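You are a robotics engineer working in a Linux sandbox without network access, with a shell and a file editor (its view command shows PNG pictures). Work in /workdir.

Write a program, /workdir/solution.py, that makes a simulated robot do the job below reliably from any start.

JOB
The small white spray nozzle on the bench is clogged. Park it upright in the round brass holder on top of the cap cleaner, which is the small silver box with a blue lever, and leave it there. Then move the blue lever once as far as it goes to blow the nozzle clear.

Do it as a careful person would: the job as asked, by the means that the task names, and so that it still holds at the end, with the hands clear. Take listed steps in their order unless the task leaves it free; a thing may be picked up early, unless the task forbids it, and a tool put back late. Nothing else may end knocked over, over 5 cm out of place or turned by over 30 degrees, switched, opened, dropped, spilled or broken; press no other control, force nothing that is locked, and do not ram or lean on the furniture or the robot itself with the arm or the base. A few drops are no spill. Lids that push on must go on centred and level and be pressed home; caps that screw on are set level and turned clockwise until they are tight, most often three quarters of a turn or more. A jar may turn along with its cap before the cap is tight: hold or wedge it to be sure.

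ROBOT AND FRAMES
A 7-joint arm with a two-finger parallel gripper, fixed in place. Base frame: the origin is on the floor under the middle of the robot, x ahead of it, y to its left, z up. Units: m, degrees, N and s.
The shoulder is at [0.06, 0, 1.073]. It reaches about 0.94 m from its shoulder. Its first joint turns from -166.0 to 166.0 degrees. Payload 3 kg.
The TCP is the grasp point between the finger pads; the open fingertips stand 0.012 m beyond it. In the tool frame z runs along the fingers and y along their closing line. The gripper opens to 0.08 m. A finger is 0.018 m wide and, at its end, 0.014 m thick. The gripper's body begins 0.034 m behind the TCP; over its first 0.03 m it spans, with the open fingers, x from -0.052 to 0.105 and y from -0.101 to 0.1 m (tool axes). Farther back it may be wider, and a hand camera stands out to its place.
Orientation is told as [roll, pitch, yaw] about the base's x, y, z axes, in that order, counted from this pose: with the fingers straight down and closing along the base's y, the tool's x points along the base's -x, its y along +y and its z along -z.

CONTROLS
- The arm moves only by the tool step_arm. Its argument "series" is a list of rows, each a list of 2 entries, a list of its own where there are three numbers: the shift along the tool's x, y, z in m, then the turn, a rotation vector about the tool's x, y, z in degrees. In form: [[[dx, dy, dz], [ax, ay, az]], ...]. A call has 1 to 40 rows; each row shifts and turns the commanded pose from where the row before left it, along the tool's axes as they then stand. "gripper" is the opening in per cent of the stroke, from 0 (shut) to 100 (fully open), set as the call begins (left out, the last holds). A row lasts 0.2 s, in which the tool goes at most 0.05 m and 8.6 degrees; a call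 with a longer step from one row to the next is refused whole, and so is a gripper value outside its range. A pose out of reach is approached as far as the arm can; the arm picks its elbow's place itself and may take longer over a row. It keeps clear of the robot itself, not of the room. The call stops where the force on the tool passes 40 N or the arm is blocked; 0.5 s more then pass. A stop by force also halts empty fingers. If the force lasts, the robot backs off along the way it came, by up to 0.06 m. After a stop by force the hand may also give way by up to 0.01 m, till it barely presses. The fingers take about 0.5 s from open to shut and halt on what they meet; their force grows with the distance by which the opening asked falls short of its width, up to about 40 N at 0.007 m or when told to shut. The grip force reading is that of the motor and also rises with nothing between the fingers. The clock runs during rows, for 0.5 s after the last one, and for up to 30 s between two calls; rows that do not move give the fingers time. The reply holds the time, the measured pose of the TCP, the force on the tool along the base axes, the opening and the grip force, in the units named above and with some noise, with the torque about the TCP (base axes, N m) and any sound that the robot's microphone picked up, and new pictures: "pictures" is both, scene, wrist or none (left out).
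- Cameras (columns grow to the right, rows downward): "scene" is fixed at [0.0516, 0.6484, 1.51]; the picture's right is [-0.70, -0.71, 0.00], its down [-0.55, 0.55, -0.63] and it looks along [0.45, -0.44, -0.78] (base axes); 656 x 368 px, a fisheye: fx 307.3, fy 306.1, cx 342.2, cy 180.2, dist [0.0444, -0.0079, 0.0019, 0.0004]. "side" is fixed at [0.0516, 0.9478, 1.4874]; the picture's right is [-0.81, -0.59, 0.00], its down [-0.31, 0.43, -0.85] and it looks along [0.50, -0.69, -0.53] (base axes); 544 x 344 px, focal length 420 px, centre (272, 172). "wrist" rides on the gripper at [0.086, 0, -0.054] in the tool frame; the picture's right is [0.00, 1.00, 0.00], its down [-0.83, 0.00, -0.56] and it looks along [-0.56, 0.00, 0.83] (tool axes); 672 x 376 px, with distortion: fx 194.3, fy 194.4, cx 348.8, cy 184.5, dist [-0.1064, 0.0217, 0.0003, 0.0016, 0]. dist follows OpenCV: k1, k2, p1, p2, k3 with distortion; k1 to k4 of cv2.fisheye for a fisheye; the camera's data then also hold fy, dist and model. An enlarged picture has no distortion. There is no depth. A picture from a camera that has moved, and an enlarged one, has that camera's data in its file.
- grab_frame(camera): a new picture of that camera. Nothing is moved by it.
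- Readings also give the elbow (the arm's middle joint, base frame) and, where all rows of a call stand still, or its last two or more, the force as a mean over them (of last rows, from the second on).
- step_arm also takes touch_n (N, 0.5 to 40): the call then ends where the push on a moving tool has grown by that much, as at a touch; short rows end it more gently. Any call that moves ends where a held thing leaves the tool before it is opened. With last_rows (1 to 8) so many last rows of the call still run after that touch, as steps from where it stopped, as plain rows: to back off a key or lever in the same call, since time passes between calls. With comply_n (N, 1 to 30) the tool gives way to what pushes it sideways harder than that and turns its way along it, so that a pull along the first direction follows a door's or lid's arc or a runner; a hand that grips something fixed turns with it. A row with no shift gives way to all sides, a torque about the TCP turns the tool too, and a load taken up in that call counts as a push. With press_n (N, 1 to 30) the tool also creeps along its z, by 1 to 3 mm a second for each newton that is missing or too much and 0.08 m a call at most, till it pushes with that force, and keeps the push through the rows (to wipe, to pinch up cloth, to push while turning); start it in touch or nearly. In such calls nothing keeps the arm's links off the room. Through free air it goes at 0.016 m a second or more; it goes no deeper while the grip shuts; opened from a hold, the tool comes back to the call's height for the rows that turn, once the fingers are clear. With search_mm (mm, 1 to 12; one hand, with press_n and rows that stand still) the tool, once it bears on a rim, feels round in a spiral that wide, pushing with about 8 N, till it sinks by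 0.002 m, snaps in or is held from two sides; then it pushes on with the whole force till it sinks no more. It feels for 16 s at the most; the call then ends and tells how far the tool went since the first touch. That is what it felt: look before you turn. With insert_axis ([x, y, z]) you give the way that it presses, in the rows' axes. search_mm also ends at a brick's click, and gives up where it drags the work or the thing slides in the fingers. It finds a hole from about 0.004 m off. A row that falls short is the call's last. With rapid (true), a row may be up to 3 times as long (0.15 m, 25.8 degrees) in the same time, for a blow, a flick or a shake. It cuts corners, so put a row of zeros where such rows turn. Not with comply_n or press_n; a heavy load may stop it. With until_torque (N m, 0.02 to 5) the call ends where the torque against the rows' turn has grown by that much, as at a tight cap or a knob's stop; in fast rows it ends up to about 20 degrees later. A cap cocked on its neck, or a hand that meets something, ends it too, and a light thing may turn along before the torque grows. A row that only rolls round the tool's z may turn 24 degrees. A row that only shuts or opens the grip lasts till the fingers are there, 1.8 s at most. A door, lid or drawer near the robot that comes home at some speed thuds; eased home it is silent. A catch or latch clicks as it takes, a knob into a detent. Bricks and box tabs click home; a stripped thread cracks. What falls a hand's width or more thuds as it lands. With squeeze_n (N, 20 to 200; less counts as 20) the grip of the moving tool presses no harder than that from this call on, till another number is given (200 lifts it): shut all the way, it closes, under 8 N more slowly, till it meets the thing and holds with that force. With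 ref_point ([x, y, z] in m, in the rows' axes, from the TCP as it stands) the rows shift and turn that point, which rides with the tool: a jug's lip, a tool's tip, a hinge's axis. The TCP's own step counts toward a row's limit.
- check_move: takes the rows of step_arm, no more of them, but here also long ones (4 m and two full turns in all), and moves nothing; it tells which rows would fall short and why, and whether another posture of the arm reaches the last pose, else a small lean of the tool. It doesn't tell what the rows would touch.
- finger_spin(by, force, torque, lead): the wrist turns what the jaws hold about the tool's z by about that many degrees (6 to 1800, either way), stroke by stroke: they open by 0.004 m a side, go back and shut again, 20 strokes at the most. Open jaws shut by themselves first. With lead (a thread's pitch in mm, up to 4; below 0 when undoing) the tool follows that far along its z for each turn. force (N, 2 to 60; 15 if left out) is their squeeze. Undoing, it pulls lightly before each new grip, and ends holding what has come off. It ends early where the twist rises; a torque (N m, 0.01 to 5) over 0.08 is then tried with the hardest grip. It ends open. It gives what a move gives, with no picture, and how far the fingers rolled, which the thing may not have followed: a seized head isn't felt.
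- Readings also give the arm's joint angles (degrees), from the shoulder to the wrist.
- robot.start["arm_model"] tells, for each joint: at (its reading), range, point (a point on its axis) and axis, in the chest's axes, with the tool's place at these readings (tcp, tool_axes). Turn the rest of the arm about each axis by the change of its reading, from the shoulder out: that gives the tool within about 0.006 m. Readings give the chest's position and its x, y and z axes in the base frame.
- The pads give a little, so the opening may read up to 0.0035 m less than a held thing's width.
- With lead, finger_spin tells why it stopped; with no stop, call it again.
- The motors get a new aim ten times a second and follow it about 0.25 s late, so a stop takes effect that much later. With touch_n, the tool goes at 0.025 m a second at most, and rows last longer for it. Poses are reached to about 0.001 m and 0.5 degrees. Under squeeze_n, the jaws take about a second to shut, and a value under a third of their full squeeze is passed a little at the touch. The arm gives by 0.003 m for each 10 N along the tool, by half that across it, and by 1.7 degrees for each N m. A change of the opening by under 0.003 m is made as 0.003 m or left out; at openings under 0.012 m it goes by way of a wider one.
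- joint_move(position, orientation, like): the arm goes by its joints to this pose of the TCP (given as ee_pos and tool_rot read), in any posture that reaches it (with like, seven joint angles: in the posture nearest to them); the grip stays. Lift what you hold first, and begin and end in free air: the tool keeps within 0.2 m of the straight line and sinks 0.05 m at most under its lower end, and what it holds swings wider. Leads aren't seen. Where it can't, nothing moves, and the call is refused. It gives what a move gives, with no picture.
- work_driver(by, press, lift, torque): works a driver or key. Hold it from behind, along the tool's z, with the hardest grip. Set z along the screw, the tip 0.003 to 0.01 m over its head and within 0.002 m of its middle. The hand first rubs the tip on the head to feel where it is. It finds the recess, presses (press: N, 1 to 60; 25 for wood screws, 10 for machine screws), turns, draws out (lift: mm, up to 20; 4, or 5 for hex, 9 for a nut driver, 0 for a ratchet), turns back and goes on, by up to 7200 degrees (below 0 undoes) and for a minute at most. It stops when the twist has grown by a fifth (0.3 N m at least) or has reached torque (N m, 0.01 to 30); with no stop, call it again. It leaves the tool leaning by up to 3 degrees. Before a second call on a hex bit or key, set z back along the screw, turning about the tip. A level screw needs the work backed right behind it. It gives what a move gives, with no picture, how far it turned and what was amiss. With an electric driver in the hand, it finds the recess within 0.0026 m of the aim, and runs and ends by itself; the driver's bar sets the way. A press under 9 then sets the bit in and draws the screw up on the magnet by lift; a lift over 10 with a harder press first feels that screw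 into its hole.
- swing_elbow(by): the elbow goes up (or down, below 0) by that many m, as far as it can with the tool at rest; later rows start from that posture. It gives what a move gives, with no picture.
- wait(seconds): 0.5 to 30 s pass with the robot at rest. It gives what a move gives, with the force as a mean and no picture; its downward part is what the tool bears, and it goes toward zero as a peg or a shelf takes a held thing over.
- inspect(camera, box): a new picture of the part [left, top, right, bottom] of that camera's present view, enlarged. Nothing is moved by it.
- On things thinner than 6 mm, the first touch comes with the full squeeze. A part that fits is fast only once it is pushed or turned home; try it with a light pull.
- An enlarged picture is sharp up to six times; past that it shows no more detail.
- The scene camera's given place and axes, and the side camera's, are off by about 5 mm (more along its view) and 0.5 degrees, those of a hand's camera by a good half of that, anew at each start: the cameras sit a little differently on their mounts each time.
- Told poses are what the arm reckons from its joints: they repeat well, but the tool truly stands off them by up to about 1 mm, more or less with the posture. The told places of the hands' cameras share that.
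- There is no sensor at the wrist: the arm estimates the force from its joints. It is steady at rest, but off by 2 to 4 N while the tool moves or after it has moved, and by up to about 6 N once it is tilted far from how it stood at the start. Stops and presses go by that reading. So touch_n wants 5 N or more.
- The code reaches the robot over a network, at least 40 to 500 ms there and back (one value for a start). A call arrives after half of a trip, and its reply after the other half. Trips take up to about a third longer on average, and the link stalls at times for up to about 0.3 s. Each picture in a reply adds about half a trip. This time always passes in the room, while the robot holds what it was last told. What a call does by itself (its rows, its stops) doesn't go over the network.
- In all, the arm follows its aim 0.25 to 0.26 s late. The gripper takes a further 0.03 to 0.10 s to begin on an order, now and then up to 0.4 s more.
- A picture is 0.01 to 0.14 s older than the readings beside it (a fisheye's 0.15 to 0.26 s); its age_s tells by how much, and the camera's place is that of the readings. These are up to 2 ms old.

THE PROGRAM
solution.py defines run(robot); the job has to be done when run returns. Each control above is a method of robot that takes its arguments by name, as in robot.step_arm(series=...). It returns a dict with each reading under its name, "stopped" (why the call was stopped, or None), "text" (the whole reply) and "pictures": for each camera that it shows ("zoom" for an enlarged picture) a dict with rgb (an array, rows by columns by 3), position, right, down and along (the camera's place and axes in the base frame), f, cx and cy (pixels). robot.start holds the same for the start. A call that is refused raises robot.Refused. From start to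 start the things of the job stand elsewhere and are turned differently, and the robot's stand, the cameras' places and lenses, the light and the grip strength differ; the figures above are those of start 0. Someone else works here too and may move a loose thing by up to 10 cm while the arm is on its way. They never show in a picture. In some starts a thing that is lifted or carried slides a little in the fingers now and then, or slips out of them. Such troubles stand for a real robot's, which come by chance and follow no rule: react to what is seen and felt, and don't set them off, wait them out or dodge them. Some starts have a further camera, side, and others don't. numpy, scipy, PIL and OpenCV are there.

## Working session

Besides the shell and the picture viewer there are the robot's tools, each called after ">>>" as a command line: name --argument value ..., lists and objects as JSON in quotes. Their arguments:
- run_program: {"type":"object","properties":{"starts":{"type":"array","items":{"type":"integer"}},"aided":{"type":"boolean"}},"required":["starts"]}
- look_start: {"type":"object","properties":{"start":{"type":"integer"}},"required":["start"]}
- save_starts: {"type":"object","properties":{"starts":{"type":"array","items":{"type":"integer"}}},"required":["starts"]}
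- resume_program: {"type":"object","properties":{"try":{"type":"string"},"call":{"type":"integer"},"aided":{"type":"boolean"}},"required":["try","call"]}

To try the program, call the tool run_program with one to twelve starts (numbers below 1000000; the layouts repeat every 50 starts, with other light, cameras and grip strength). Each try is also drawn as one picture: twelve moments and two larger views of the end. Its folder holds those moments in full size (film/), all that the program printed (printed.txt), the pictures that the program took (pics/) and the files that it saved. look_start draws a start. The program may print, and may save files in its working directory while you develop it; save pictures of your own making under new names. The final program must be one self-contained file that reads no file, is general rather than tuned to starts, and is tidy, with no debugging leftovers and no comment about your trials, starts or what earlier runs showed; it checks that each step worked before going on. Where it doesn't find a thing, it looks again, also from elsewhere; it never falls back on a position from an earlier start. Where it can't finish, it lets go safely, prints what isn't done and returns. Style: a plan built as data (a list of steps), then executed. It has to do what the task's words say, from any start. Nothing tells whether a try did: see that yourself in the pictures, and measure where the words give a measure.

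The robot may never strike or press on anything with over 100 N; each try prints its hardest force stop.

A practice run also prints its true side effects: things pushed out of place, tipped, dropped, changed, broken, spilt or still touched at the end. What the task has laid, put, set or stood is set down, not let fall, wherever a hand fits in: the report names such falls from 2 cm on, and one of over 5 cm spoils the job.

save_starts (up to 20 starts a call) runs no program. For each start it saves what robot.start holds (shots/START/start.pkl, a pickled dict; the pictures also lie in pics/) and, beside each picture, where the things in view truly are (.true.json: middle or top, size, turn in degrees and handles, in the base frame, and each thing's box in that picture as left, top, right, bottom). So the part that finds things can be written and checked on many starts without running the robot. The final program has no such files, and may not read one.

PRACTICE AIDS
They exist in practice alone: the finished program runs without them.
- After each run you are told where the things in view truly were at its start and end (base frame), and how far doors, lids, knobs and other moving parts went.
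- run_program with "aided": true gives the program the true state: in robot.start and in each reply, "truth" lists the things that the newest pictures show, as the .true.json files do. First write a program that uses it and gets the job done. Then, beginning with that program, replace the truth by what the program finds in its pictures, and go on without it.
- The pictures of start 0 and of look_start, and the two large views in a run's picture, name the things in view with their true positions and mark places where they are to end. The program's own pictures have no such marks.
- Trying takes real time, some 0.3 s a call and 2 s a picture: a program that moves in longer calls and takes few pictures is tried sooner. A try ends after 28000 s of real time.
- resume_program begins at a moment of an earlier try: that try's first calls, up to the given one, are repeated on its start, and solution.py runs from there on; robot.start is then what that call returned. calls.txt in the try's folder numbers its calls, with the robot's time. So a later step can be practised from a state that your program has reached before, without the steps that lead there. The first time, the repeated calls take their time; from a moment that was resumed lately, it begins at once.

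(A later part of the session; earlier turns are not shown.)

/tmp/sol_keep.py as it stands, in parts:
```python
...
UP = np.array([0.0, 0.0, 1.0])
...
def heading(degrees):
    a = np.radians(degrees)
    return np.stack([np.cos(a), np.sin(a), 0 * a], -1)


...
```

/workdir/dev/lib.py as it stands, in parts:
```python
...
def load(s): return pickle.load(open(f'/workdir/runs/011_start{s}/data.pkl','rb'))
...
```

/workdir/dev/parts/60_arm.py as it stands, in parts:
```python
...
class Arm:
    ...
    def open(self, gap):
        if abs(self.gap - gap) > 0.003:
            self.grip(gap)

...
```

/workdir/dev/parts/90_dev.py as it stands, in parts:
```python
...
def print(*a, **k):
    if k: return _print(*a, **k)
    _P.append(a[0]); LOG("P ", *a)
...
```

```bash
cd /workdir; cat dev/parts/00_head.py dev/parts/80_plan.py dev/parts/90_dev.py dev/parts/40_map.py; cat dev/build.sh dev/ed.py dev/sum.sh dev/f.sh
```

```text
"""Park the clogged spray nozzle in the cap cleaner's holder and move the cleaner's lever once to its stop.

All is found with the hand camera: the cleaner by its plate, holder and lever, the room over the bench from
wide views, the nozzle by its outline and its red outlet. The steps are listed in PLAN at the end.
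"""
from collections import namedtuple
from contextlib import suppress
from itertools import chain, islice



# ---------------------------------------------------------------- the plan

Step = namedtuple("Step", "aim action after_failure needless", defaults=[None])

PLAN = [
    Step("find the cap cleaner", Job.find_cleaner, Job.find_cleaner),
    Step("map the bench", Job.map_bench, Job.find_cleaner),
    Step("measure the holder", Job.measure_holder, Job.map_bench),
    Step("find the nozzle", Job.find_nozzle, Job.find_nozzle),
    Step("stand the nozzle where it can be taken", Job.present_nozzle, Job.find_nozzle, lambda job: job.parked),
    Step("pick up the nozzle", Job.pick_up, Job.find_nozzle, lambda job: job.parked),
    Step("park the nozzle in the holder", Job.park, Job.find_nozzle, lambda job: job.parked),
    Step("see that the nozzle stands in the holder", Job.check_parked, Job.find_nozzle),
    Step("move the lever once to its stop", Job.work_lever, Job.work_lever, lambda job: job.lever_moved),
    Step("see that the nozzle has stayed in the holder", Job.check_parked, Job.find_nozzle),
    Step("take the hand clear", Job.clear_hand, Job.clear_hand),
]
MOST_FAILURES = 20


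def attempt(robot, job, aim, action):
    try:
        action(job)
    except (Trouble, robot.Refused) as trouble:
        print(f"Could not {aim}: {trouble}.")
        return False
    return True


def run(robot):
    job, index, failures = Job(robot), 0, 0
    while index < len(PLAN) and failures < MOST_FAILURES:
        step = PLAN[index]
        if (step.needless and step.needless(job)) or attempt(robot, job, step.aim, step.action):
            index += 1
            continue
        failures += 1
        index = [other.action for other in PLAN].index(step.after_failure)
        any(attempt(robot, job, "let go safely", Job.let_go) for _ in range(3))
    if index < len(PLAN):
        if job.bench is not None:
            attempt(robot, job, "take the hand clear", Job.clear_hand)
        print("Not done: " + "; ".join(step.aim for step in PLAN[index:]) + ".")
    elif job.stop_felt:
        print("The nozzle stands in the holder and the lever has been moved once to its stop.")
    else:
        print("The nozzle stands in the holder. Not done: the lever was moved once, but its stop was not felt.")


# ================= development tail
import pickle, time, traceback
_L = open("log.txt", "w")
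_T = {}
_REC = []
_S = {"t": 0}
np.set_printoptions(precision=4, suppress=True, linewidth=200)
def LOG(*a):
    print(f"[{_S['t']:6.1f}]", *a, file=_L, flush=True)
def _mm(v): return (np.asarray(v) * 1e3).round(1).tolist()
class _Robot:
    def __init__(s, r):
        s.r = r; s.start = r.start; s.Refused = r.Refused; s.n = 0; s.truth(r.start)
    def truth(s, rep):
        t = rep.get("truth")
        if t:
            _T.update({x["name"]: x for x in (t if isinstance(t, list) else t["things"])})
    def __getattr__(s, name):
        def call(**kw):
            rep = getattr(s.r, name)(**kw); s.n += 1; s.truth(rep); _S["t"] = rep.get("time_s", _S["t"])
            if name == "check_move":
                if "fall short" in rep["text"]: LOG("   chk", rep["text"][:160])
            elif name in ("swing_elbow", "joint_move"):
                LOG("   swing", name, kw.get("by"), rep["ee_pos"], rep["tool_rot"], rep["joint angles"], rep["stopped"] or "")
            elif name == "step_arm":
                o = {k: v for k, v in kw.items() if k not in ("series", "pictures")}
                LOG("   call", s.n, len(kw["series"]), o, rep["ee_pos"], rep["tool_rot"], "F", rep["wrist_force"], "gap", rep["finger_gap"], rep["joint angles"], rep["stopped"] or "",
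                    *[l for l in rep["text"].split("\n") if "heard" in l or "short" in l])
            elif name == "wait":
                LOG("   wait F", rep["wrist_force"], {k: v for k, v in _T.get("cap cleaner air lever", {}).items() if "turn" in k or "angle" in k or "at" == k})
            elif rep.get("pictures"):
                p = dict(list(rep["pictures"].values())[0]); p["rgb"] = cv2.imencode(".png", np.asarray(p["rgb"], np.uint8))[1]
                _REC.append(dict(n=s.n, tag=_S.get("tag"), pic=p, mount=_S["job"].arm.mount.copy(), truth=_T.get("clogged nozzle")))
                LOG("   pic", len(_REC) - 1, name)
            return rep
        return call
def _wrap(owner, name, show=None):
    f = owner[name] if isinstance(owner, dict) else getattr(owner, name)
    def g(*a, **k):
        old = _S.get("tag"); t = time.process_time()
        if owner is Job: _S["tag"] = name; _S["job"] = a[0]; LOG(">", name)
        try:
            r = f(*a, **k)
        except Trouble as e:
            LOG("! ", name, e); raise
        finally:
            _S["tag"] = old
        if show:
            try: LOG("= ", name, show(r, *a), f"cpu {time.process_time() - t:.1f}")
            except Exception as e: LOG("= ", name, "??", e)
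        return r
    if isinstance(owner, dict): owner[name] = g
    else: setattr(owner, name, g)
    return f, g
def _tn(c):
    t = _T.get("clogged nozzle")
    return f"err{_mm(c - t['centre'])}t{t.get('tilt')}" if t else ""
def _loc(p): return _mm(_S["job"].bench.local(p[:3]))
def _pose(p): j = _S["job"]; return _loc(p), round(p[3] - j.bench.yaw) % 360, round(p[4])
G = globals()
_wrap(G, "spot_cleaner", lambda r, *a: r)
_wrap(G, "fit_cleaner", lambda r, *a: r)
_wrap(G, "camera_shift", lambda r, *a: r)
_wrap(G, "fit_cup", lambda r, v, rim: (_mm(r[0] - rim), r[1], _mm(r[0] - _T["cap cleaner spigot"]["top"]) if "cap cleaner spigot" in _T else ""))
_wrap(G, "find_pose", lambda r, *a: [(_loc(c), ax.round(2).tolist(), round(float(m), 2), _tn(c)) for c, ax, m in r])
_wrap(G, "find_outlet", lambda r, *a: {k: (round(float(v[0]), 2), None if v[1] is None else v[1].round(1).tolist()) for k, v in r.items()})
_wrap(Planner, "way", lambda r, s, g: (_pose(r[-1]), "room", _mm(s.room(r[[0, -1]])), _mm(s.rate(r[None])[1]), "z", [int(_loc(p)[2]) for p in r]))
_map = {}
for _n, _sh in dict(find_cleaner=None, map_bench=lambda r, j: (j.bench.front, j.cleaner), measure_holder=None, find_nozzle=None, present_nozzle=None, pick_up=None, park=None,
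                    check_parked=None, work_lever=None, clear_hand=None, let_go=None, take=None, set_down=None, look_round=None, survey=None,
                    in_holder=lambda r, j: r and (_loc(r.centre), _tn(r.centre)), examine=lambda r, j, p, *a: (_loc(p), r and (_loc(r.centre), r.top.round(2).tolist())),
                    white_things=lambda r, *a: [np.round(_loc(p)).astype(int).tolist() for p in r[:6]],
                    choose_grasp=lambda r, j: (_pose(r.pose), int(r.moves), 'gap', _mm(r.gap), 'room', _mm(j.bench.room(r.pose, r.gap)), round(float(r.cost), 2)),
                    check_place=lambda r, j: (_mm(r - j.nozzle.centre), _tn(r)),
                    check_load=lambda r, j: (_mm(j.load.centre), _tn(j.arm.pose[:3] + j.arm.axes @ j.load.centre)),
                    lower_and_release=lambda r, *a: r).items():
    _f, _g = _wrap(Job, _n, _sh); _map[_f] = _g
PLAN = [s._replace(action=_map[s.action], after_failure=_map[s.after_failure]) for s in PLAN]
_fit = fit_nozzle
def fit_nozzle(views, *a):
    r = _fit(views, *a)
    if len(views) == 1: LOG("   fit1", r[1].round(2), round(r[2], 2))
    return r
_match = match_nozzle
def match_nozzle(view, c, axes, span):
    r = _match(view, c, axes, span)
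    if len(axes) == 1: LOG("   match1", round(r[0][0], 2))
    return r
_run = run
_print = print
_P = []
def print(*a, **k):
    if k: return _print(*a, **k)
    _P.append(a[0]); LOG("P ", *a)
def run(robot):
    try:
        _run(_Robot(robot))
    except Exception:
        traceback.print_exc(); traceback.print_exc(file=_L); _L.flush()
    j = _S["job"]
    _print(_S["t"], len(_P) - 1, _P[-1][-30:] if _P else "")
    pickle.dump(dict(rec=_REC, cleaner=j.cleaner, rim=j.rim, truth=_T, filled=None if j.bench is None else np.packbits(j.bench.filled)), open("data.pkl", "wb"))


# ---------------------------------------------------------------- the hand's shape
# A pose is (x, y, z, azimuth, tilt): the fingers close level, and lean from straight down toward the
# azimuth, with the camera on that side. The azimuth is not wrapped, as the last joint has stops.

def tool_axes(poses):
    ahead, tilt = heading(poses[..., 3]), np.radians(poses[..., 4:5])
    x, z = ahead * np.cos(tilt) + UP * np.sin(tilt), ahead * np.sin(tilt) - UP * np.cos(tilt)
    return np.stack([x, np.cross(z, x), z], -1)


def shifted(pose, shift):
    return pose + np.r_[shift, 0, 0]


def spread(waypoints, step, turn=8.0):
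    """Poses along straight lines through the waypoints, at most step (m) and turn (degrees) apart."""
    poses = [waypoints[0]]
    for a, b in zip(waypoints, waypoints[1:]):
        count = max(np.linalg.norm((b - a)[:3]) / step, np.linalg.norm((b - a)[3:]) / turn)
        poses += list(np.linspace(a, b, int(np.ceil(count)) + 1)[1:])
    return np.array(poses)


def effort(change):
    """About how far the parts of the hand move (m) in this change of pose."""
    return np.linalg.norm(change * (1, 1, 1, 0.0015, 0.002), axis=-1)


def fingertip_drop(tilt):
    """How far the lowest corner of the fingers hangs under the TCP."""
    return 0.008 * np.abs(np.sin(np.radians(tilt))) + 0.012 * np.cos(np.radians(tilt))


def hand_balls(gap):
    """Balls that fill the hand and what its fingers sweep as they close, in the tool frame: middles, radii and
    how much room each wants."""
    def both(*offsets):
        openings = np.linspace(gap, min(gap, PICK_GAP), 1 + int(gap / 0.035))
        return [side * (opening / 2 + offset) for side in (-1, 1) for opening in openings for offset in offsets]

    parts = [(lattice((-0.006, 0.006), both(0.003, 0.0105), (0.0085,)), 0.003, 0.25),
             (lattice((-0.005, 0.005), both(0.0095), (0,)), 0.005, 0.25),
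             (lattice((-0.005, 0.005), both(0.011), (-0.012,)), 0.0065, 0.5),
             (lattice((-0.005, 0.005), both(0.008, 0.019), (-0.026,)), 0.007, 0.5),
             (lattice((-0.007, 0.007), np.linspace(-0.091, 0.091, 12), (-0.046,)), 0.012, 1),
             (lattice((0,), np.linspace(-0.08, 0.08, 9), (-0.064, -0.086)), 0.022, 1),
             (lattice((-0.041,), (-0.007, 0.007), (-0.055, -0.077)), 0.012, 1),
             (np.array([(x, y, z) for x, z in ((0.094, -0.06), (0.082, -0.068), (0.1, -0.073)) for y in (-0.01, 0.01)]), 0.009, 1),
             (np.array([(0.038, 0, -0.095), (0.063, 0, -0.085), (0, 0.092, -0.1)]), 0.014, 1),
             (np.array([(0, -0.066, -0.13)]), 0.024, 1),
             (lattice((0,), (0,), np.linspace(-0.125, -0.265, 5)), 0.048, 1)]
    return (np.vstack([middles for middles, _, _ in parts]),
            *(np.concatenate([np.full(len(part[0]), part[i]) for part in parts]) for i in (1, 2)))


# ---------------------------------------------------------------- the bench and what stands on it

CELL = 0.005
TONES = np.array([BRIGHT, YELLOW, RUDDY], np.float32).T


def middle(stack):
    """The median along the first axis, leaving out masked values."""
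    ordered = np.sort(stack, 0)
    count = np.isfinite(stack).sum(0, keepdims=True)
    return (np.take_along_axis(ordered, np.maximum(count - 1, 0) // 2, 0)[0]
            + np.take_along_axis(ordered, np.minimum(count // 2, len(stack) - 1), 0)[0]) / 2


def between(values, low, high):
    return np.all((values > low) & (values < high), -1)


def cleaner_distance(points):
    """Distances from points of the cleaner's frame to the cleaner."""
    boxes = [PLATE, HOUSING, GUARD, ((-0.011, -0.011, 0.06), (0.011, 0.011, CUP_RIM))]
    rods = [(PIVOT, PIVOT + 0.05 * lever_line(LEVER_REST), 0.007),
            (*(PIVOT + r * lever_line(LEVER_REST) for r in (GRIP_SPAN[0] + 0.007, GRIP_SPAN[1] - 0.007)), 0.0145)]
    distances = [np.linalg.norm(points - np.clip(points, low, high), axis=-1) for low, high in boxes]
    hub = points - PIVOT
    distances.append(np.hypot(np.maximum(np.hypot(hub[..., 1], hub[..., 2]) - 0.018, 0),
                              np.maximum(np.abs(hub[..., 0] + 0.003) - 0.017, 0)))
    for a, b, radius in rods:
        along = np.clip((points - a) @ (b - a) / ((b - a) @ (b - a)), 0, 1)
        distances.append(np.linalg.norm(points - a - along[..., None] * (b - a), axis=-1) - radius)
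    return np.min(distances, 0)


class Bench:
    """The room over the bench, in the cleaner's frame, as wide views from many places show it."""

    LOW = np.array([-0.75, -0.45, 0.0])
    SHAPE = (300, 170, 54)

    def __init__(self, pose):
        self.origin, self.yaw = pose[:3], pose[3]
        self.axes = np.array([heading(self.yaw), heading(self.yaw + 90), UP])
        self.cells = self.LOW + CELL * lattice(range(self.SHAPE[0]), range(self.SHAPE[1]), [0]).reshape(
            *self.SHAPE[:2], 3)
        self.to_cleaner = np.dstack([cleaner_distance(self.cells + (k + 0.5) * CELL * UP) for k in range(self.SHAPE[2])])
        self.front = self.bare = self.filled = self.distances = None
        self.snags = []

    def world(self, local):
        return self.origin + np.asarray(local) @ self.axes

    def local(self, points):
        return (points - self.origin) @ self.axes.T

    def measure(self, views):
        """Map what stands here: all from the bench up that no view sees the bench top through, and
        all of a strong colour that the views agree on."""
        images = [view.without_hand(view.logs(0.7) @ TONES) for view in views]

        def level(height):
            points = self.world(self.cells + height * UP)
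            return np.array([sample(image, view.project(points)) for view, image in zip(views, images)])

        tops = level(0.0)
        near = between(self.cells[..., :2], (-0.3, -0.2), (0.3, 0.2))
        gains = np.nan_to_num(middle((tops - middle(tops))[:, near].swapaxes(0, 1)))
        gains += middle(middle(tops - gains[:, None, None])[near])
        images = [image - gain for image, gain in zip(images, gains)]
        tops = level(0.0)
        steps = np.minimum(np.abs(tops[:, :, 2:] - tops[:, :, :-2]) @ (1, 2, 2), 0.5)
        edge = np.nanmean(middle(steps)[np.abs(self.cells[:, 0, 0]) < 0.4], 0)
        self.front = self.cells[0, 1 + np.nanargmax(edge * (self.cells[0, 1:-1, 1] < -0.2)), 1]
        wooden = between(tops, (-0.5, -0.05, -0.06), (0.3, 0.25, 0.2))
        bare = self.bare_parts(tops)
        self.bare = (bare.sum(0) >= 2) & (self.cells[..., 1] > self.front)
        masks = np.stack([bare, bare | ndimage.binary_opening(wooden, np.ones((1, 2, 2)))], -1).astype(np.float32)

        through = np.zeros((2, *self.SHAPE), np.uint8)
        solid = np.zeros(self.SHAPE, bool)
        for k in range(self.SHAPE[2]):
            for view, mask in zip(views, masks):
                eye = (self.local(view.eye) - self.LOW) / CELL
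                grow = eye[2] / max(eye[2] - k - 0.5, 0.1)
                warp = np.array([[grow, 0, eye[1] * (1 - grow)], [0, grow, eye[0] * (1 - grow)]])
                through[..., k] += np.moveaxis(cv2.warpAffine(
                    mask, warp, self.SHAPE[1::-1], flags=cv2.INTER_LINEAR | cv2.WARP_INVERSE_MAP), -1, 0) > 0.9
            tones = level((k + 0.5) * CELL)
            usual, seen = middle(tones), np.isfinite(tones[..., 0]).sum(0)
            alike = between(np.abs(tones - usual), -1, (0.45, 0.3, 0.2)).sum(0)
            strong = ~between(usual, (-0.6, -0.45, -0.2), (9, 0.45, 0.5))
            solid[..., k] = (through[0, ..., k] == 0) & strong & (alike >= np.maximum(4, 0.7 * seen))

        labels, _ = ndimage.label(solid, np.ones((3, 3, 3)))
        solid &= np.bincount(labels.ravel())[labels] >= 12
        grown = ndimage.binary_dilation(solid, np.ones((3, 3, 1))) & (through[0] <= 0.25 * len(views))
        solid[..., 10:] = ndimage.binary_dilation(solid | grown, np.ones((1, 1, 5)))[..., 10:]
        for k in range(self.SHAPE[2] - 2, -1, -1):
            solid[..., k] |= solid[..., k + 1] & (through[0, ..., k] <= 0.25 * len(views))
        unseen = np.cumprod(through[1] == 0, 2, dtype=bool)
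        self.filled = solid | (unseen & unseen[..., 1:2])
        self.filled[self.cells[..., 1] < self.front + 0.015] = False
        self.filled[between(self.cells[..., :2], np.subtract(PLATE[0][:2], 0.018), np.add(PLATE[1][:2], (0.018, 0.008)))] = False
        labels, _ = ndimage.label(self.filled, np.ones((3, 3, 3)))
        self.filled &= np.isin(labels, labels[..., :8])
        self.vacate(self.origin)

    def bare_parts(self, tops):
        """For each view, the cells at which it shows the bare bench top, paint stains included."""
        tops[~between(tops, (-0.7, -0.3, -0.2), (0.5, 0.35, 0.4))] = np.nan
        tops[(tops[..., 0] > 0.1) & (tops[..., 1] < -0.2)] = np.nan
        usual = middle(tops)
        alike = between(np.abs(tops - usual), -1, (0.13, 0.06, 0.045))
        steady = alike.sum(0) >= np.maximum(2, 0.5 * np.isfinite(tops[..., 0]).sum(0))
        wood = ndimage.binary_opening(steady & (usual[..., 1] > -0.06), np.ones((3, 3)))
        stained = ndimage.distance_transform_edt(~wood) * CELL < 0.05
        return ndimage.binary_opening(alike & steady & stained, np.ones((1, 2, 2)))

    def vacate(self, place, low_within=0.0):
        """Take the nozzle at this place out of the map, and all that is low within so much of it."""
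        apart = np.linalg.norm((self.cells - self.local(place))[..., :2], axis=-1)
        self.filled[apart < 0.015, :8] = False
        self.filled[(apart < low_within) & ~self.filled[..., 13:].any(-1)] = False
        self.distances = np.minimum(ndimage.distance_transform_edt(~self.filled) * CELL, self.to_cleaner)

    def distance(self, points):
        """How far these points are from the cleaner and all else that stands on the bench."""
        index = (self.local(points) - self.LOW) / CELL - (0, 0, 0.5)
        return ndimage.map_coordinates(self.distances, np.moveaxis(index, -1, 0), order=1, mode="nearest")

    def room(self, poses, gap, load=None):
        """The free room around the hand at each pose; load is the middle of a held nozzle in the tool frame.
        Near a pose at which the hand has snagged there is less room than the map shows."""
        middles, radii, wants = hand_balls(gap)
        if load is not None:
            middles, radii, wants = np.vstack([middles, load]), np.r_[radii, 0.009], np.r_[wants, 0.4]
        points = poses[..., None, :3] + middles @ tool_axes(poses).swapaxes(-1, -2)
        over = np.where(wants == 1, 2 * (points[..., 2] - self.origin[2] - radii) + 0.008, 1)
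        room = np.minimum((self.distance(points) - radii) / wants, over).min(-1)
        return room - sum(0.01 * np.exp(-(effort(wrap(poses - snag)) / 0.03) ** 2) for snag in self.snags)

    def in_sight(self, eyes, place):
        """Whether nothing stands between each eye and the place."""
        lengths = np.linalg.norm(eyes - place, axis=-1, keepdims=True)
        shares = np.minimum(np.linspace(0.025, 0.22, 26) / lengths, 1)
        return self.distance(place + (eyes - place)[..., None, :] * shares[..., None]).min(-1) > 0.007
#!/bin/bash
cd /workdir/dev/parts
if [ "$1" = final ]; then cat [0-8]*.py > /workdir/solution.py; else cat [0-9]*.py > /workdir/solution.py; fi
python3 -c "import ast;ast.parse(open('/workdir/solution.py').read())" && wc -l /workdir/solution.py
def ed(p,*pairs):
    p='/workdir/dev/parts/'+p;s=open(p).read()
    for a,b in zip(pairs[::2],pairs[1::2]):
        if isinstance(a,tuple):
            assert s.count(a[0])==1,(a[0],s.count(a[0]));i=s.index(a[0]);j=s.index(a[1],i+1) if a[1] else len(s);s=s[:i]+b+s[j:]
        else:
            assert s.count(a)==1,(a,s.count(a));s=s.replace(a,b)
    open(p,'w').write(s)
#!/bin/bash
# usage: sum.sh RUN[_startN] [pattern] [width] [lines]
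case $1 in *_start*) G=/workdir/runs/$1;; *) G=/workdir/runs/$1_start*;; esac
P='\] (P |=  (choose_grasp|examine|in_holder))|Error'
for d in $G; do echo "== ${d##*/}"; grep -E "${2:-$P}" $d/log.txt | sed 's/ cpu.*//; s/np.float64//g; s/\([0-9][0-9]\)\.[0-9]\b/\1/g; s/the force on the tool changed by as much as was asked/touch/; s/, / /g' | cut -c1-${3:-150} | head -${4:-40}; done
f () 
{ 
    awk -v a=$2 -v b=$3 '{t=substr($0,2,6)+0} t>=a&&t<=b' runs/$1/log.txt | grep -vE "pic |match1|fit1|\] > " | sed 's/ cpu.*//; s/np.float64//g; s/\([0-9][0-9]\)\.[0-9]\b/\1/g; s/the force on the tool changed by as much as was asked.*/touch/; s/, / /g' | cut -c1-200;
    echo
}
```

```bash
cd /workdir; cat dev/parts/10_core.py dev/parts/50_nozzle.py
```

```text
import numpy as np
import cv2
from scipy import ndimage, optimize
from scipy.spatial.transform import Rotation

UP = np.array([0.0, 0.0, 1.0])
STROKE, PICK_GAP = 0.08, 0.026


class Trouble(Exception):
    """A step did not work; the plan may try again."""


# ---------------------------------------------------------------- geometry

def unit(v):
    return v / np.linalg.norm(v, axis=-1, keepdims=True)


def heading(degrees):
    a = np.radians(degrees)
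    return np.stack([np.cos(a), np.sin(a), 0 * a], -1)


def bearing(v):
    return float(np.degrees(np.arctan2(v[1], v[0])))


def wrap(degrees):
    return (degrees + 180) % 360 - 180


def ring(centre, axis, radius, count=24):
    a = unit(np.cross(axis, [0.37, 0.61, 0.7]))
    t = np.linspace(0, 2 * np.pi, count, endpoint=False)[:, None]
    return centre + radius * (np.cos(t) * a + np.sin(t) * np.cross(axis, a))


def lattice(*axes):
    return np.stack(np.meshgrid(*axes, indexing="ij"), -1).reshape(-1, len(axes)).astype(float)


# ---------------------------------------------------------------- pictures

CAMERA_EYE = np.array([0.086, 0.0, -0.054])
CAMERA_AXES = np.array([[0.0, 1.0, 0.0], [-0.827, 0.0, -0.562], [-0.562, 0.0, 0.827]])


class View:
    """A picture of the hand camera. The mount corrects the camera's told place: a shift (m) and a
    turn about the TCP (degrees), both in the camera's axes."""

    def __init__(self, picture, mount=np.zeros(6)):
        self.picture = picture
        self.rgb = np.asarray(picture["rgb"], np.uint8)
        told = np.array([picture["right"], picture["down"], picture["along"]], float)
        self.tool = told.T @ CAMERA_AXES
        self.tcp = np.array(picture["position"], float) - self.tool @ CAMERA_EYE
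        self.axes = Rotation.from_rotvec(mount[3:], degrees=True).as_matrix().T @ told
        self.eye = self.tcp + (CAMERA_AXES @ CAMERA_EYE + mount[:3]) @ self.axes
        self.focal = np.array([picture["f"], picture.get("fy", picture["f"])], float)
        self.centre = np.array([picture["cx"], picture["cy"]], float) - 0.5
        self.dist = picture.get("dist")
        self.size = np.array(self.rgb.shape[1::-1])

    def slopes(self, points):
        local = (points - self.eye) @ self.axes.T
        return local[..., :2] / np.maximum(local[..., 2:], 1e-6)

    def project(self, points):
        xy = np.clip(self.slopes(points), -50, 50)
        if self.dist is not None:
            k1, k2, p1, p2 = self.dist[:4]
            x, y = xy[..., 0], xy[..., 1]
            r = x * x + y * y
            gain = 1 + k1 * r + k2 * r * r
            xy = np.stack([x * gain + 2 * p1 * x * y + p2 * (r + 2 * x * x),
                           y * gain + 2 * p2 * x * y + p1 * (r + 2 * y * y)], -1)
        return xy * self.focal + self.centre

    def rays(self, pixels):
        xy = (np.asarray(pixels, float).reshape(-1, 1, 2) - self.centre) / self.focal
        if self.dist is not None:
            xy = cv2.undistortPoints(xy, np.eye(3), np.array(self.dist, float))
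        return np.c_[xy[:, 0], np.ones(len(xy))] @ self.axes

    def on_level(self, pixels, z):
        rays = self.rays(pixels)
        return self.eye + rays * ((z - self.eye[2]) / np.minimum(rays[:, 2:], -1e-3))

    def scale(self, point):
        """Pixels per metre at that point."""
        return self.focal[0] / max((point - self.eye) @ self.axes[2], 1e-3)

    def holds(self, pixels, border=0):
        return np.all((pixels >= border) & (pixels <= self.size - 1 - border), -1)

    def logs(self, blur):
        return np.log(cv2.GaussianBlur(self.rgb.astype(np.float32), (0, 0), blur) + 12)

    def without_hand(self, image):
        """The image with its border and the robot's own open hand masked out."""
        grid = lattice(range(self.size[1]), range(self.size[0]))[:, ::-1]
        side, low = np.abs((grid[:, 0] - self.centre[0]) / self.focal[0]), (grid[:, 1] - self.centre[1]) / self.focal[1]
        hidden = ~self.holds(grid, 2) | (low > 0.66) | ((low > 0.24) & (side > 0.3) & (side < 0.42 + 0.8 * low))
        return np.where(hidden.reshape(*image.shape[:2], 1), np.nan, image).astype(np.float32)


def sample(image, pixels):
    flat = np.clip(pixels, -1e4, 1e4).astype(np.float32).reshape(-1, 2)
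    rows = np.resize(flat, (len(flat) // 1024 + 1, 1024, 2))
    out = cv2.remap(image, rows, None, cv2.INTER_LINEAR, borderMode=cv2.BORDER_REPLICATE)
    return out.reshape(-1, *image.shape[2:])[:len(flat)].reshape(pixels.shape[:-1] + image.shape[2:])


def outline(pixels, count):
    """Evenly spread points and outward normals on the convex outline of these pixels."""
    hull = cv2.convexHull(pixels.astype(np.float32))[:, 0].astype(float)
    sides = np.roll(hull, -1, 0) - hull
    lengths = np.linalg.norm(sides, axis=1) + 1e-9
    ends = np.cumsum(lengths)
    at = (np.arange(count) + 0.5) / count * ends[-1]
    i = np.searchsorted(ends, at)
    along = sides[i] / lengths[i, None]
    return hull[i] + along * (at - ends[i] + lengths[i])[:, None], np.c_[along[:, 1], -along[:, 0]]


def edge_strength(logs, points, normals, offsets, colour):
    """The step in colour across an outline, at offsets (pixels) along its normals."""
    at = points[:, None] + normals[:, None] * np.asarray(offsets, float)[None, :, None]
    step = sample(logs, at - 1.5 * normals[:, None]) - sample(logs, at + 1.5 * normals[:, None])
    return np.linalg.norm(step, axis=-1) / 3 ** 0.5 if colour is None else np.maximum(step @ colour, 0)


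def fit_outlines(views, model, guess, leeway, reaches, faint=0.08):
    """Fit a model to the edges in the views.

    model(values, view) lists convex parts as (corners, colour, number of probes); colour weighs the
    channels that are stronger inside the part, None takes any edge. Each reach (m) is one round of
    searching. Returns the values and, for each view and part, the share of the outline that was found.
    """
    guess, leeway = np.array(guess, float), np.array(leeway, float)
    logs = [view.logs(1.0) for view in views]
    values = guess

    def probe(reach):
        found = []
        for view, image in zip(views, logs):
            found.append([])
            for corners, colour, count in model(values, view):
                scale = view.scale(corners.mean(0))
                points, normals = outline(view.project(corners), count)
                span = max(reach * scale, 1.5)
                offsets = np.linspace(-span, span, 2 * int(2 * span) + 1)
                strength = edge_strength(image, points, normals, offsets, colour)
                peaks = (strength[:, 1:-1] >= strength[:, :-2]) & (strength[:, 1:-1] >= strength[:, 2:])
                strength, offsets = strength[:, 1:-1] * peaks, offsets[1:-1]
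                best = np.argmax(strength / (strength + faint) * (1 - 0.5 * (offsets / span) ** 2), 1)
                seen = view.holds(points, 3)
                weight = np.clip(strength[np.arange(count), best] / faint - 0.5, 0, 1) * seen
                found[-1].append((normals, np.sum(points * normals, 1) + offsets[best], weight, scale, seen))
        return found

    for reach in reaches:
        found = probe(reach)

        def misfit(step):
            trial = guess + step * leeway
            out = [step]
            for view, parts in zip(views, found):
                for (corners, _, _), (normals, edge, weight, scale, _) in zip(model(trial, view), parts):
                    gap = ((view.project(corners) @ normals.T).max(0) - edge) / scale / (0.3 * reach)
                    out.append(2 * weight * np.sign(gap) * np.sqrt(np.log1p(gap ** 2)))
            return np.concatenate(out)

        step = optimize.least_squares(misfit, (values - guess) / leeway, diff_step=None, max_nfev=12).x
        values = guess + step * leeway
    shares = [[weight.sum() / max(seen.sum(), len(seen) / 3) for _, _, weight, _, seen in parts]
              for parts in probe(reaches[-1] * 0.6)]
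    return values, shares


# ---------------------------------------------------------------- the nozzle
# A short white prism. The red outlet on its side sits nearer to the top than to the foot.

NOZZLE_RADIUS, NOZZLE_HALF = 0.0072, 0.0075
OUTLET_RADIUS, OUTLET_RISE, OUTLET_SPAN = 0.0047, 0.0015, (0.0066, 0.0086)


def nozzle_parts(centre, axis, view):
    """The nozzle's body and the end face that is turned to the view."""
    rim = ring(np.zeros(3), axis, 1.0)
    near = axis * np.sign((view.eye - centre) @ axis + 1e-9)
    face = rim * (NOZZLE_RADIUS - 0.0011) + near * NOZZLE_HALF
    shoulder = rim * NOZZLE_RADIUS + near * (NOZZLE_HALF - 0.0011)
    return [(centre + np.vstack([face, shoulder, -shoulder, -face]), None, 56), (centre + face, None, 28)]


def white_spots(views, level):
    """Places on this level at which the wide views show a small white thing, with scores; red at its side adds to it."""
    images = [view.without_hand(view.logs(0.6)) for view in views]
    places = np.vstack([view.on_level(blobs(np.nan_to_num(image[..., 2], nan=6.0), (2, 3, 4.5), 150), level)
                        for view, image in zip(views, images)])
    rings = [ring(np.zeros(3), UP, radius, count) for radius, count in ((0.003, 4), (0.0075, 16), (0.011, 8), (0.0165, 12))]
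    scores, outlets = [], []
    for view, image in zip(views, images):
        core, side, near, far = (sample(image, view.project(places[:, None] + probes)) for probes in rings)
        core = core.mean(1)
        step = np.clip(core[:, 2] - np.sort(far[..., 2], 1)[:, -3], 0, 0.45)
        white = np.clip(1.6 - np.abs(core @ YELLOW - 0.07) / 0.25, 0, 1) * np.clip(1.6 - np.abs(core @ RED) / 0.25, 0, 1)
        on_wood = np.clip(np.median(near @ YELLOW, 1) / 0.2, 0.4, 1)
        bright = np.clip((core @ BRIGHT - np.nanmedian(far @ BRIGHT) + 0.5) / 0.5, 0, 1)
        scores.append(np.nan_to_num(step * white * on_wood * bright))
        outlets.append(np.nan_to_num(np.clip(((side @ RUDDY).max(1) - (far @ RUDDY).max(1)) / 0.25, 0, 1)))
    scores = np.average(np.sort(scores, 0)[::-1][:4], 0, (3, 3, 1, 1)[:len(views)]) * (1 + np.sort(outlets, 0)[-2:].sum(0))
    spots = []
    for i in np.argsort(-scores)[:400]:
        if scores[i] > 0.05 and all(np.linalg.norm(places[i] - place) > 0.018 for place, _ in spots):
            spots.append((places[i], scores[i]))
    return spots


def match_nozzle(view, centre, axes, span):
    """For each axis, how well the edges in a close view suit a nozzle within span of centre, and at which pixel."""
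    scale = view.scale(centre)
    logs = view.logs(max(0.7, 0.00015 * scale))
    gap, results = max(1.2, 0.0003 * scale), []
    for axis in axes:
        edges = [outline(view.project(corners), count) for corners, _, count in nozzle_parts(centre, axis, view)]
        points, normals = (np.vstack(part) for part in zip(*edges))

        def score(shifts):
            at = points + shifts[:, None]
            across = sample(logs, at + gap * normals) - sample(logs, at - gap * normals)
            along = sample(logs, at + gap * normals[:, ::-1] * (1, -1)) - sample(logs, at - gap * normals[:, ::-1] * (1, -1))
            step = np.maximum(np.abs(across).max(-1) - np.abs(along).max(-1), 0)
            return (step / (step + 0.05)).mean(1)

        count = 2 * int(span / 0.0005) + 1
        shift, _ = search_grid(score, (0, 0), (span * scale,) * 2, (count, count), 1)
        shift, best = search_grid(score, shift, (0.0004 * scale,) * 2, (5, 5), 1)
        results.append((best, view.project(centre) + shift))
    return results


def centre_on_white(view, place, span):
    """The place, moved on its level to the middle of the white spot that a close view shows within span."""
    scale = view.scale(place)
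    blue = view.logs(1.0)[..., 2]
    pixels = view.project(place) + scale * span * lattice(*[np.linspace(-1, 1, 31)] * 2)
    core, around = (sample(blue, pixels[:, None] + scale * ring(np.zeros(3), UP, radius, 12)[:, :2])
                    for radius in (0.0045, 0.0125))
    score = np.sort(core, 1)[:, 3:].mean(1) - np.sort(around, 1)[:, 4:-1].mean(1)
    return view.on_level(pixels[np.argmax(score)], place[2])[0]


def meeting_point(views, pixels, guess, trust):
    """Where the rays through these pixels meet; trust weighs the guess against them."""
    lhs, rhs = trust * np.eye(3), trust * guess
    for view, pixel in zip(views, pixels):
        ray = unit(view.rays(pixel)[0])
        across = np.eye(3) - np.outer(ray, ray)
        lhs, rhs = lhs + across, rhs + across @ view.eye
    return np.linalg.solve(lhs, rhs)


def fit_nozzle(views, centre, axis, leeway):
    """The nozzle's middle and axis, refined; leeway is for x, y, z (m) and for heading and slope (degrees)."""
    side = unit(np.cross(UP, axis) + 1e-6 * views[0].tool[:, 1])

    def pose(values):
        return values[:3], Rotation.from_rotvec(values[3] * UP + values[4] * side, degrees=True).apply(axis)

    values, shares = fit_outlines(views, lambda values, view: nozzle_parts(*pose(values), view),
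                                  [*centre, 0, 0], leeway, (0.001, 0.0006, 0.0006), faint=0.05)
    return (*pose(values), float(np.mean(np.array(shares) @ (0.67, 0.33))))


def find_pose(views, place):
    """The nozzle near this place in close views: its middle, its axis (either way) and how well it fits."""
    axes = [UP, *heading(np.arange(0, 180, 12))]
    matches = [match_nozzle(view, centre_on_white(view, place, 0.015), axes, 0.0045) for view in views]
    totals = np.mean([[best for best, _ in match] for match in matches], 0)
    fits = []
    for i in (0, 1 + int(np.argmax(totals[1:]))):
        centre = meeting_point(views, [match[i][1] for match in matches], place, 0.002)
        centre, axis, share = fit_nozzle(views, centre, axes[i], (0.003, 0.003, 0.003, 10, 3 if i else 0.01))
        fits.append((centre, axis, (share + totals[i]) / 2))
    return fits


def find_outlet(views, centre, axis):
    """How well the red in the views suits an outlet nearer to the end at +axis and at -axis, and its direction."""
    reds = [view.logs(0.8) @ RED for view in views]
    best = {1: (0.0, None), -1: (0.0, None)}
    for sign in best:
        for out in ring(np.zeros(3), axis, 1.0, 72):
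            both = either = 0
            for view, red in zip(views, reds):
                half = int(0.014 * view.scale(centre))
                corner = np.round(view.project(centre)).astype(int) - half
                seen = cv2.getRectSubPix(red.astype(np.float32), (2 * half + 1,) * 2, tuple(corner + float(half))) > 0.8
                mask = np.zeros(seen.shape, np.uint8)
                disc = np.vstack([ring(centre + sign * OUTLET_RISE * axis + r * out, out, OUTLET_RADIUS, 12)
                                  for r in OUTLET_SPAN])
                layers = [(nozzle_parts(centre, axis, view)[0][0], 0), (disc, 1)]
                for corners, value in layers[::1 if unit(view.eye - centre) @ out > 0 else -1]:
                    hull = cv2.convexHull(((view.project(corners) - corner) * 8).astype(np.int32))
                    cv2.fillConvexPoly(mask, hull, value, shift=3)
                both += np.sum(seen & (mask > 0))
                either += np.sum(seen | (mask > 0)) + (0.002 * view.scale(centre)) ** 2
            if both / either > best[sign][0]:
                best[sign] = (both / either, out)
    return best


def standing_in_cup(view, seat):
    """The nozzle's middle, if a view from above shows its round end within the holder's brass ring, else None."""
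    rim, _ = fit_cup(view, seat + (CUP_RIM - SEAT - NOZZLE_HALF) * UP)
    logs, scale = view.logs(0.8), view.scale(seat)
    pixels = lattice(range(view.size[1]), range(view.size[0]))[:, ::-1].reshape(*logs.shape[:2], 2)
    within = np.linalg.norm(pixels - view.project(rim), axis=-1) < (CUP_RADIUS - 0.0015) * scale
    white = ndimage.binary_opening(within & (logs @ YELLOW < 0.35) & (logs @ RED < 0.4), iterations=int(0.001 * scale))
    if not white.any():
        return None
    centre = view.on_level(pixels[white].mean(0), seat[2] + NOZZLE_HALF)[0] - NOZZLE_HALF * UP
    round_end = np.zeros(white.shape, np.uint8)
    corners = view.project(nozzle_parts(centre, UP, view)[0][0])
    cv2.fillConvexPoly(round_end, cv2.convexHull(corners.round().astype(np.int32)), 1)
    overlap = np.sum(white & (round_end > 0)) / np.sum(white | (round_end > 0))
    return centre if overlap > 0.84 and np.linalg.norm((centre - rim)[:2]) < 0.0042 else None
```

```bash
cd /workdir; cat dev/lib.py; dev/sum.sh 022_start136 '\] (P |=  (choose_grasp|examine|in_holder|way|white_things))|Error' 170 60
```

```text
import glob, pickle, json, sys, numpy as np, cv2, time
np.set_printoptions(precision=4,suppress=True,linewidth=170)
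for f in sorted(glob.glob('/workdir/dev/parts/[0-8]*.py')): exec(compile(open(f).read(),f,'exec'))
SURV=[0,1,5,7,9,16,21,28,29,39]
def load(s): return pickle.load(open(f'/workdir/runs/011_start{s}/data.pkl','rb'))
def truth(rep): return {t['name']:t for t in (rep['truth'] if isinstance(rep['truth'],list) else rep['truth']['things'])}
def alltruth(data):
    T={}
    for tag,r in data:
        if r.get('truth'): T.update(truth(r))
    return T
def pic(rep): return rep['pictures'].get('zoom') or rep['pictures']['wrist']
def draw(view,parts,col=(0,255,0),im=None,k=1):
    im=cv2.resize(view.rgb,None,fx=k,fy=k,interpolation=cv2.INTER_CUBIC) if im is None else im
    for c in parts:
        h=cv2.convexHull(((view.project(c[0] if isinstance(c,tuple) else c)+.5)*k-.5).astype(np.float32))
        cv2.polylines(im,[(h*16).astype(np.int32)],True,col,1,cv2.LINE_AA,4)
    return im
def mont(ims,cols,out='/tmp/m.png',sc=1):
    ims=[cv2.resize(i,None,fx=sc,fy=sc,interpolation=cv2.INTER_AREA if sc<1 else cv2.INTER_CUBIC) if sc!=1 else i for i in ims]
    ims=[np.dstack([i]*3) if i.ndim==2 else i for i in ims]
    h=max(i.shape[0] for i in ims);w=max(i.shape[1] for i in ims)
    W=np.zeros((h*((len(ims)+cols-1)//cols),w*cols,3),np.uint8)
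    for k,i in enumerate(ims): W[h*(k//cols):h*(k//cols)+i.shape[0],w*(k%cols):w*(k%cols)+i.shape[1]]=i
    cv2.imwrite(out,W[...,::-1])
def crop(view,im,P,w,k=1):
    u,v=((view.project(np.array(P))+.5)*k).astype(int);im=cv2.copyMakeBorder(im,w*3,w*3,w*3,w*3,0);return im[max(v+2*w,0):v+4*w,max(u+2*w,0):u+4*w].copy()
def frame_of(T):
    sp=np.array(T['cap cleaner spigot']['top']);a=np.radians(T['cap cleaner spigot']['yaw']+90);U=np.array([np.cos(a),np.sin(a),0])
    U2=np.array(T['cap cleaner air lever']['axis'])
    if U@U2<0.9: U=U2/np.linalg.norm(U2)
    return np.array([sp[0],sp[1],.88]),U,np.cross(UP,U)
def jet(x): return cv2.applyColorMap(np.clip(np.nan_to_num(x)*255,0,255).astype(np.uint8),cv2.COLORMAP_TURBO)[...,::-1]
def top(a): return np.ascontiguousarray(a.swapaxes(0,1)[::-1])
def mount_of(D): return np.r_[camera_shift([pic(r) for t,r in D[:4]],.08)[0],0,0,0]
def run_data(name):
    d=pickle.load(open(glob.glob(f'/workdir/runs/{name}/data.pkl')[0],'rb'))
    for r in d['rec']:
        r['pic']['rgb']=cv2.imdecode(r['pic']['rgb'],1); r['view']=View(r['pic'],r['mount'])
    return d
def bench_of(d):
    B=Bench(d['cleaner']);B.filled=np.unpackbits(d['filled'])[:np.prod(B.SHAPE)].reshape(B.SHAPE).astype(bool);B.front=-.243;B.vacate(B.origin);return B
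def label(im,t): im=np.ascontiguousarray(im);cv2.putText(im,str(t),(4,24),0,.8,(255,0,255),2);return im
class Fake:
    def __init__(s,n): s.start=pickle.load(open(f'/workdir/shots/{n%50}/start.pkl','rb'))
def job_of(name,n,ee,rot,q,gap=.026):
    d=run_data(name);j=Job(Fake(n));j.cleaner=d['cleaner'];j.rim=d['rim'];j.bench=bench_of(d)
    j.arm.note({'ee_pos':ee,'tool_rot':rot,'joint angles':q,'finger_gap':gap,'wrist_force':[0,0,0]},j.arm.unwrap(rot[2]+180,np.array(ee)));return j
== 022_start136
[  64] =  white_things [[-124 -92 11] [82 -179 11] [-303 111 11] [-175 -34 11] [-304 -38 11] [-177 113 11]]
[  77] =  way (([-23 -24 134] 46 35) 'room' [93 46] [46] 'z' [240 240 240 187 134 134 134])
[  80] =  way (([-106 -81 86] 210 18) 'room' [46 34] [33] 'z' [135 135 135 188 86 86 86])
[  87] =  way (([-103 -104 85] 330 -15) 'room' [34 40] [23] 'z' [86 102 111 114 110 105 85])
[  94] =  examine ([-124 -92 11] ([-123 -90 8.1] [0.0 -0.0 1.0]))
[  94] =  choose_grasp (([-123 -90 20] 180 35) 0 'gap' 26 'room' 25 0.04)
[  94] =  way (([-123 -90 32] 180 35) 'room' [40 31] [24] 'z' [84 89 112 103 77 59 32])
[ 114] =  way (([-0.1 0.2 97] 46 35) 'room' [32 12] [12] 'z' [32 42 45 148 102 102 97])
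[ 120] P  Could not park the nozzle in the holder: the nozzle slipped out of the fingers.
[ 125] =  way (([-58 -119 83] 315 18) 'room' [27 38] [25] 'z' [144 144 144 113 83 83 83])
[ 128] =  way (([-50 -157 82] 255 -15) 'room' [38 35] [30] 'z' [83 83 83 82 82 82 82])
[ 132] =  examine ([-44 -133 7.5] None)
[ 132] =  way (([-33 -91 243] 255 35) 'room' [35 36] [35] 'z' [81 81 81 162 243 243 243])
[ 139] =  way (([-114 -204 226] 225 0) 'room' [36 90] [36] 'z' [244 244 244 235 226 226 226])
[ 143] =  way (([5.9 -219 226] 300 0) 'room' [90 145] [90] 'z' [226 226 226 226 226 226 226])
[ 148] =  white_things [[-104 -25 11] [82 -176 11] [-390 261 11] [31 15 11] [-212 -241 11] [450 71 11]]
[ 148] =  way (([-98 -44 86] 105 18) 'room' [145 34] [34] 'z' [226 226 226 156 86 86 86])
[ 160] =  way (([-99 -24 89] 0 0) 'room' [35 32] [22] 'z' [87 87 92 92 96 89 89])
[ 165] =  examine ([-103 -24 11] ([-101 -23 7.6] [0.3 0.95 0.0]))
[ 165] =  choose_grasp (([-102 -23 15] 20 10) 2 'gap' 26 'room' 11 1.14)
[ 165] =  way (([-145 -23 243] 0 35) 'room' [32 48] [32] 'z' [89 89 89 166 243 243 243])
[ 173] =  way (([-15 -72 226] 330 0) 'room' [48 69] [48] 'z' [243 243 243 235 226 226 226])
[ 177] =  way (([-126 -119 226] 255 0) 'room' [70 90] [70] 'z' [226 226 226 226 226 226 226])
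[ 182] =  way (([-52 63 226] 60 0) 'room' [90 59] [59] 'z' [226 226 226 226 226 226 226])
[ 189] =  way (([-172 47 226] 135 0) 'room' [59 85] [59] 'z' [226 226 226 226 226 226 226])
[ 194] =  way (([-187 -73 226] 210 0) 'room' [85 54] [52] 'z' [226 226 226 226 226 226 226])
[ 204] =  choose_grasp (([-102 -23 15] 20 10) 2 'gap' 26 'room' 13 1.03)
[ 216] =  way (([-102 -23 27] 20 10) 'room' [49 17] [17] 'z' [226 226 215 148 41 27 27])
[ 235] =  way (([-30 -150 27] 45 10) 'room' [16 51] [17] 'z' [27 55 46 39 40 40 27])
[ 249] =  way (([-41 -190 74] 75 35) 'room' [49 47] [43] 'z' [32 32 32 62 74 74 74])
[ 252] =  way (([-30 -125 82] 90 -15) 'room' [47 35] [35] 'z' [74 74 74 78 82 82 82])
[ 256] =  examine ([-30 -149 7.9] ([-29 -150 7.3] [-0.03 1.0 -0.05]))
[ 256] =  choose_grasp (([-31 -148 16] 129 -20) 1 'gap' 26 'room' 24 0.63)
[ 256] =  way (([-31 -148 28] 129 -20) 'room' [35 25] [24] 'z' [82 82 82 79 51 28 28])
[ 274] =  way (([-30 -150 27] 265 -20) 'room' [24 49] [20] 'z' [27 27 27 170 27 27 27])
[ 291] =  way (([-25 -127 83] 255 18) 'room' [53 37] [37] 'z' [31 31 31 58 83 83 83])
[ 294] =  way (([-13 -163 82] 315 -15) 'room' [36 52] [36] 'z' [83 83 83 82 82 82 82])
[ 299] =  examine ([-30 -146 7.4] ([-30 -147 7.9] [-0.77 -0.64 -0.02]))
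[ 299] =  choose_grasp (([-30 -150 16] 85 47) 1 'gap' 26 'room' 32 0.48)
[ 299] =  way (([-30 -150 28] 85 47) 'room' [53 41] [33] 'z' [82 82 82 76 64 28 28])
[ 316] =  way (([-30 -150 26] 265 -28) 'room' [40 46] [29] 'z' [27 57 120 120 120 56 26])
[ 323] P  Could not stand the nozzle where it can be taken: the nozzle slipped out of the fingers.
[ 327] =  way (([-47 -139 83] 330 18) 'room' [28 49] [28] 'z' [120 120 120 101 83 83 83])
[ 330] =  way (([-30 -173 82] 270 -15) 'room' [49 59] [36] 'z' [83 83 83 82 82 82 82])
[ 335] =  examine ([-30 -149 7.5] None)
[ 335] =  way (([-30 -105 243] 270 35) 'room' [58 46] [46] 'z' [82 82 82 163 243 243 243])
[ 342] =  way (([-29 -249 226] 270 0) 'room' [46 143] [46] 'z' [243 243 243 234 226 226 226])
[ 346] =  way (([66 -175 226] 345 0) 'room' [143 90] [90] 'z' [227 227 227 226 226 226 226])
[ 350] =  white_things [[81 90 11] [83 -181 11] [-67 -4 11] [450 73 11] [553 128 11] [-348 -158 11]]
[ 350] =  way (([50 58 187] 45 35) 'room' [89 37] [35] 'z' [226 226 226 207 187 187 187])
[ 359] =  way (([157 -42 196] 300 -15) 'room' [36 39] [27] 'z' [186 186 186 225 196 196 196])
[ 365] =  examine ([80 89 11] None)
[ 365] =  way (([119 -159 77] 210 35) 'room' [38 39] [23] 'z' [197 207 207 167 104 97 77])
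[ 372] =  way (([62 -193 85] 210 -15) 'room' [38 74] [23] 'z' [76 76 76 81 85 85 85])
[ 376] =  examine ([83 -180 11] None)
[ 376] =  way (([-87 -3.8 86] 0 18) 'room' [74 38] [25] 'z' [86 86 114 189 127 86 86])
[ 383] =  way (([-82 -63 118] 255 -15) 'room' [37 53] [22] 'z' [85 99 137 142 142 121 118])
[ 390] =  examine ([-66 -3.7 11] None)
[ 390] =  way (([0.0 -170 320] 270 0) 'room' [52 119] [52] 'z' [118 118 118 219 320 320 320])
[ 435] =  white_things [[531 59 11] [-20 -37 11] [562 105 11] [-303 112 11] [-175 -34 11] [-176 111 11]]
```

```bash
cd /workdir; ls shots | wc -l; ls shots/0 shots/0/pics; cat > /tmp/a.py <<'E'
import sys; sys.path.insert(0,'/workdir/dev')
from lib import *
import os
for d in sorted(glob.glob('/workdir/runs/02[012]_start*')+glob.glob('/workdir/runs/019_start*')):
    D=pickle.load(open(d+'/data.pkl','rb')); T=D['truth']; c=D['cleaner']
    ax=np.array([heading(c[3]),heading(c[3]+90),UP])
    loc=lambda p:np.round((np.array(p)-c[:3])@ax.T*1000).astype(int).tolist()
    n=[r['truth'] for r in D['rec'] if r['truth']][0]
    st=[(k,loc(v.get('centre',v.get('top')))) for k,v in T.items() if 'stick' in k or 'stir' in k]
    print(d[-8:], loc(n['centre']), [s[1] for s in st][:2])
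print(list(T))
E
python3 /tmp/a.py
```

```text
40
shots/0:
pics
start.pkl

shots/0/pics:
000_scene.json
000_scene.png
000_scene.true.json
000_side.json
000_side.png
000_side.true.json
000_wrist.json
000_wrist.png
000_wrist.true.json
_start11 [144, -90, 7] [[-499, -168, 108]]
_start19 [201, -102, 6] [[-498, -171, 107]]
_start22 [257, -119, 7] [[-498, -170, 108]]
_start26 [-172, -138, 6] [[-497, -174, 107]]
_start28 [-11, 118, 7] [[-499, -123, 108]]
_start72 [258, -120, 7] [[-498, -166, 108]]
start100 [254, -4, 7] [[-498, -172, 108]]
start102 [-75, -142, 8] [[-498, -117, 109]]
start103 [124, -124, 6] [[-495, -178, 107]]
start104 [-151, -36, 7] [[-496, -176, 108]]
start105 [-88, 31, 7] [[-498, -124, 108]]
start106 [104, -141, 7] [[-497, -173, 108]]
start108 [148, -70, 7] [[-498, -168, 108]]
start109 [-316, -219, 7] [[-497, -122, 108]]
start110 [-131, -156, 7] [[-498, -124, 108]]
start112 [-40, -168, 7] [[-497, -172, 108]]
start113 [-67, -159, 7] [[-498, -168, 108]]
start114 [-370, -201, 6] [[-498, -123, 107]]
start115 [128, -116, 7] [[-500, -167, 108]]
start116 [-259, -214, 8] [[-500, -112, 109]]
start117 [112, -190, 7] [[-497, -172, 108]]
start120 [-4, -103, 7] [[-497, -172, 108]]
start121 [-12, -82, 7] [[-498, -171, 108]]
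start123 [29, -95, 7] [[-498, -171, 108]]
start124 [312, -208, 7] [[-499, -165, 108]]
start125 [-23, -206, 7] [[-498, -175, 108]]
start127 [207, -65, 6] [[-495, -174, 107]]
start130 [70, -124, 8] [[-499, -168, 109]]
start131 [-8, -204, 7] [[-500, -162, 108]]
start132 [105, -69, 7] [[-499, -163, 108]]
start101 [86, 42, 7] [[-497, -170, 108]]
start107 [-343, -161, 7] [[-497, -173, 108]]
start118 [-216, -83, 8] [[-498, -168, 109]]
start128 [-12, 116, 7] [[-497, -177, 108]]
start129 [-291, -77, 7] [[-499, -122, 108]]
start133 [-154, -213, 6] [[-496, -175, 107]]
start134 [-115, -215, 7] [[-498, -124, 108]]
start135 [-133, -210, 6] [[-498, -125, 107]]
start136 [-123, -90, 7] [[-523, -147, 102]]
start137 [-92, -31, 7] [[-497, -170, 108]]
start138 [165, -54, 7] [[-498, -171, 108]]
start139 [-46, -226, 8] [[-499, -121, 109]]
['clogged nozzle', 'cap cleaner spigot', 'cap cleaner air lever', 'ink bottle cap', 'ink bottle', 'ink mixer cup', 'ink mixer switch', 'black tint pump', 'clogged caps dish', 'compressor switch', 'compressor drain valve', 'stirring stick', 'blue tint pump', 'yellow tint pump', 'ink mixer cord', 'right aerosol bench drawer']
```

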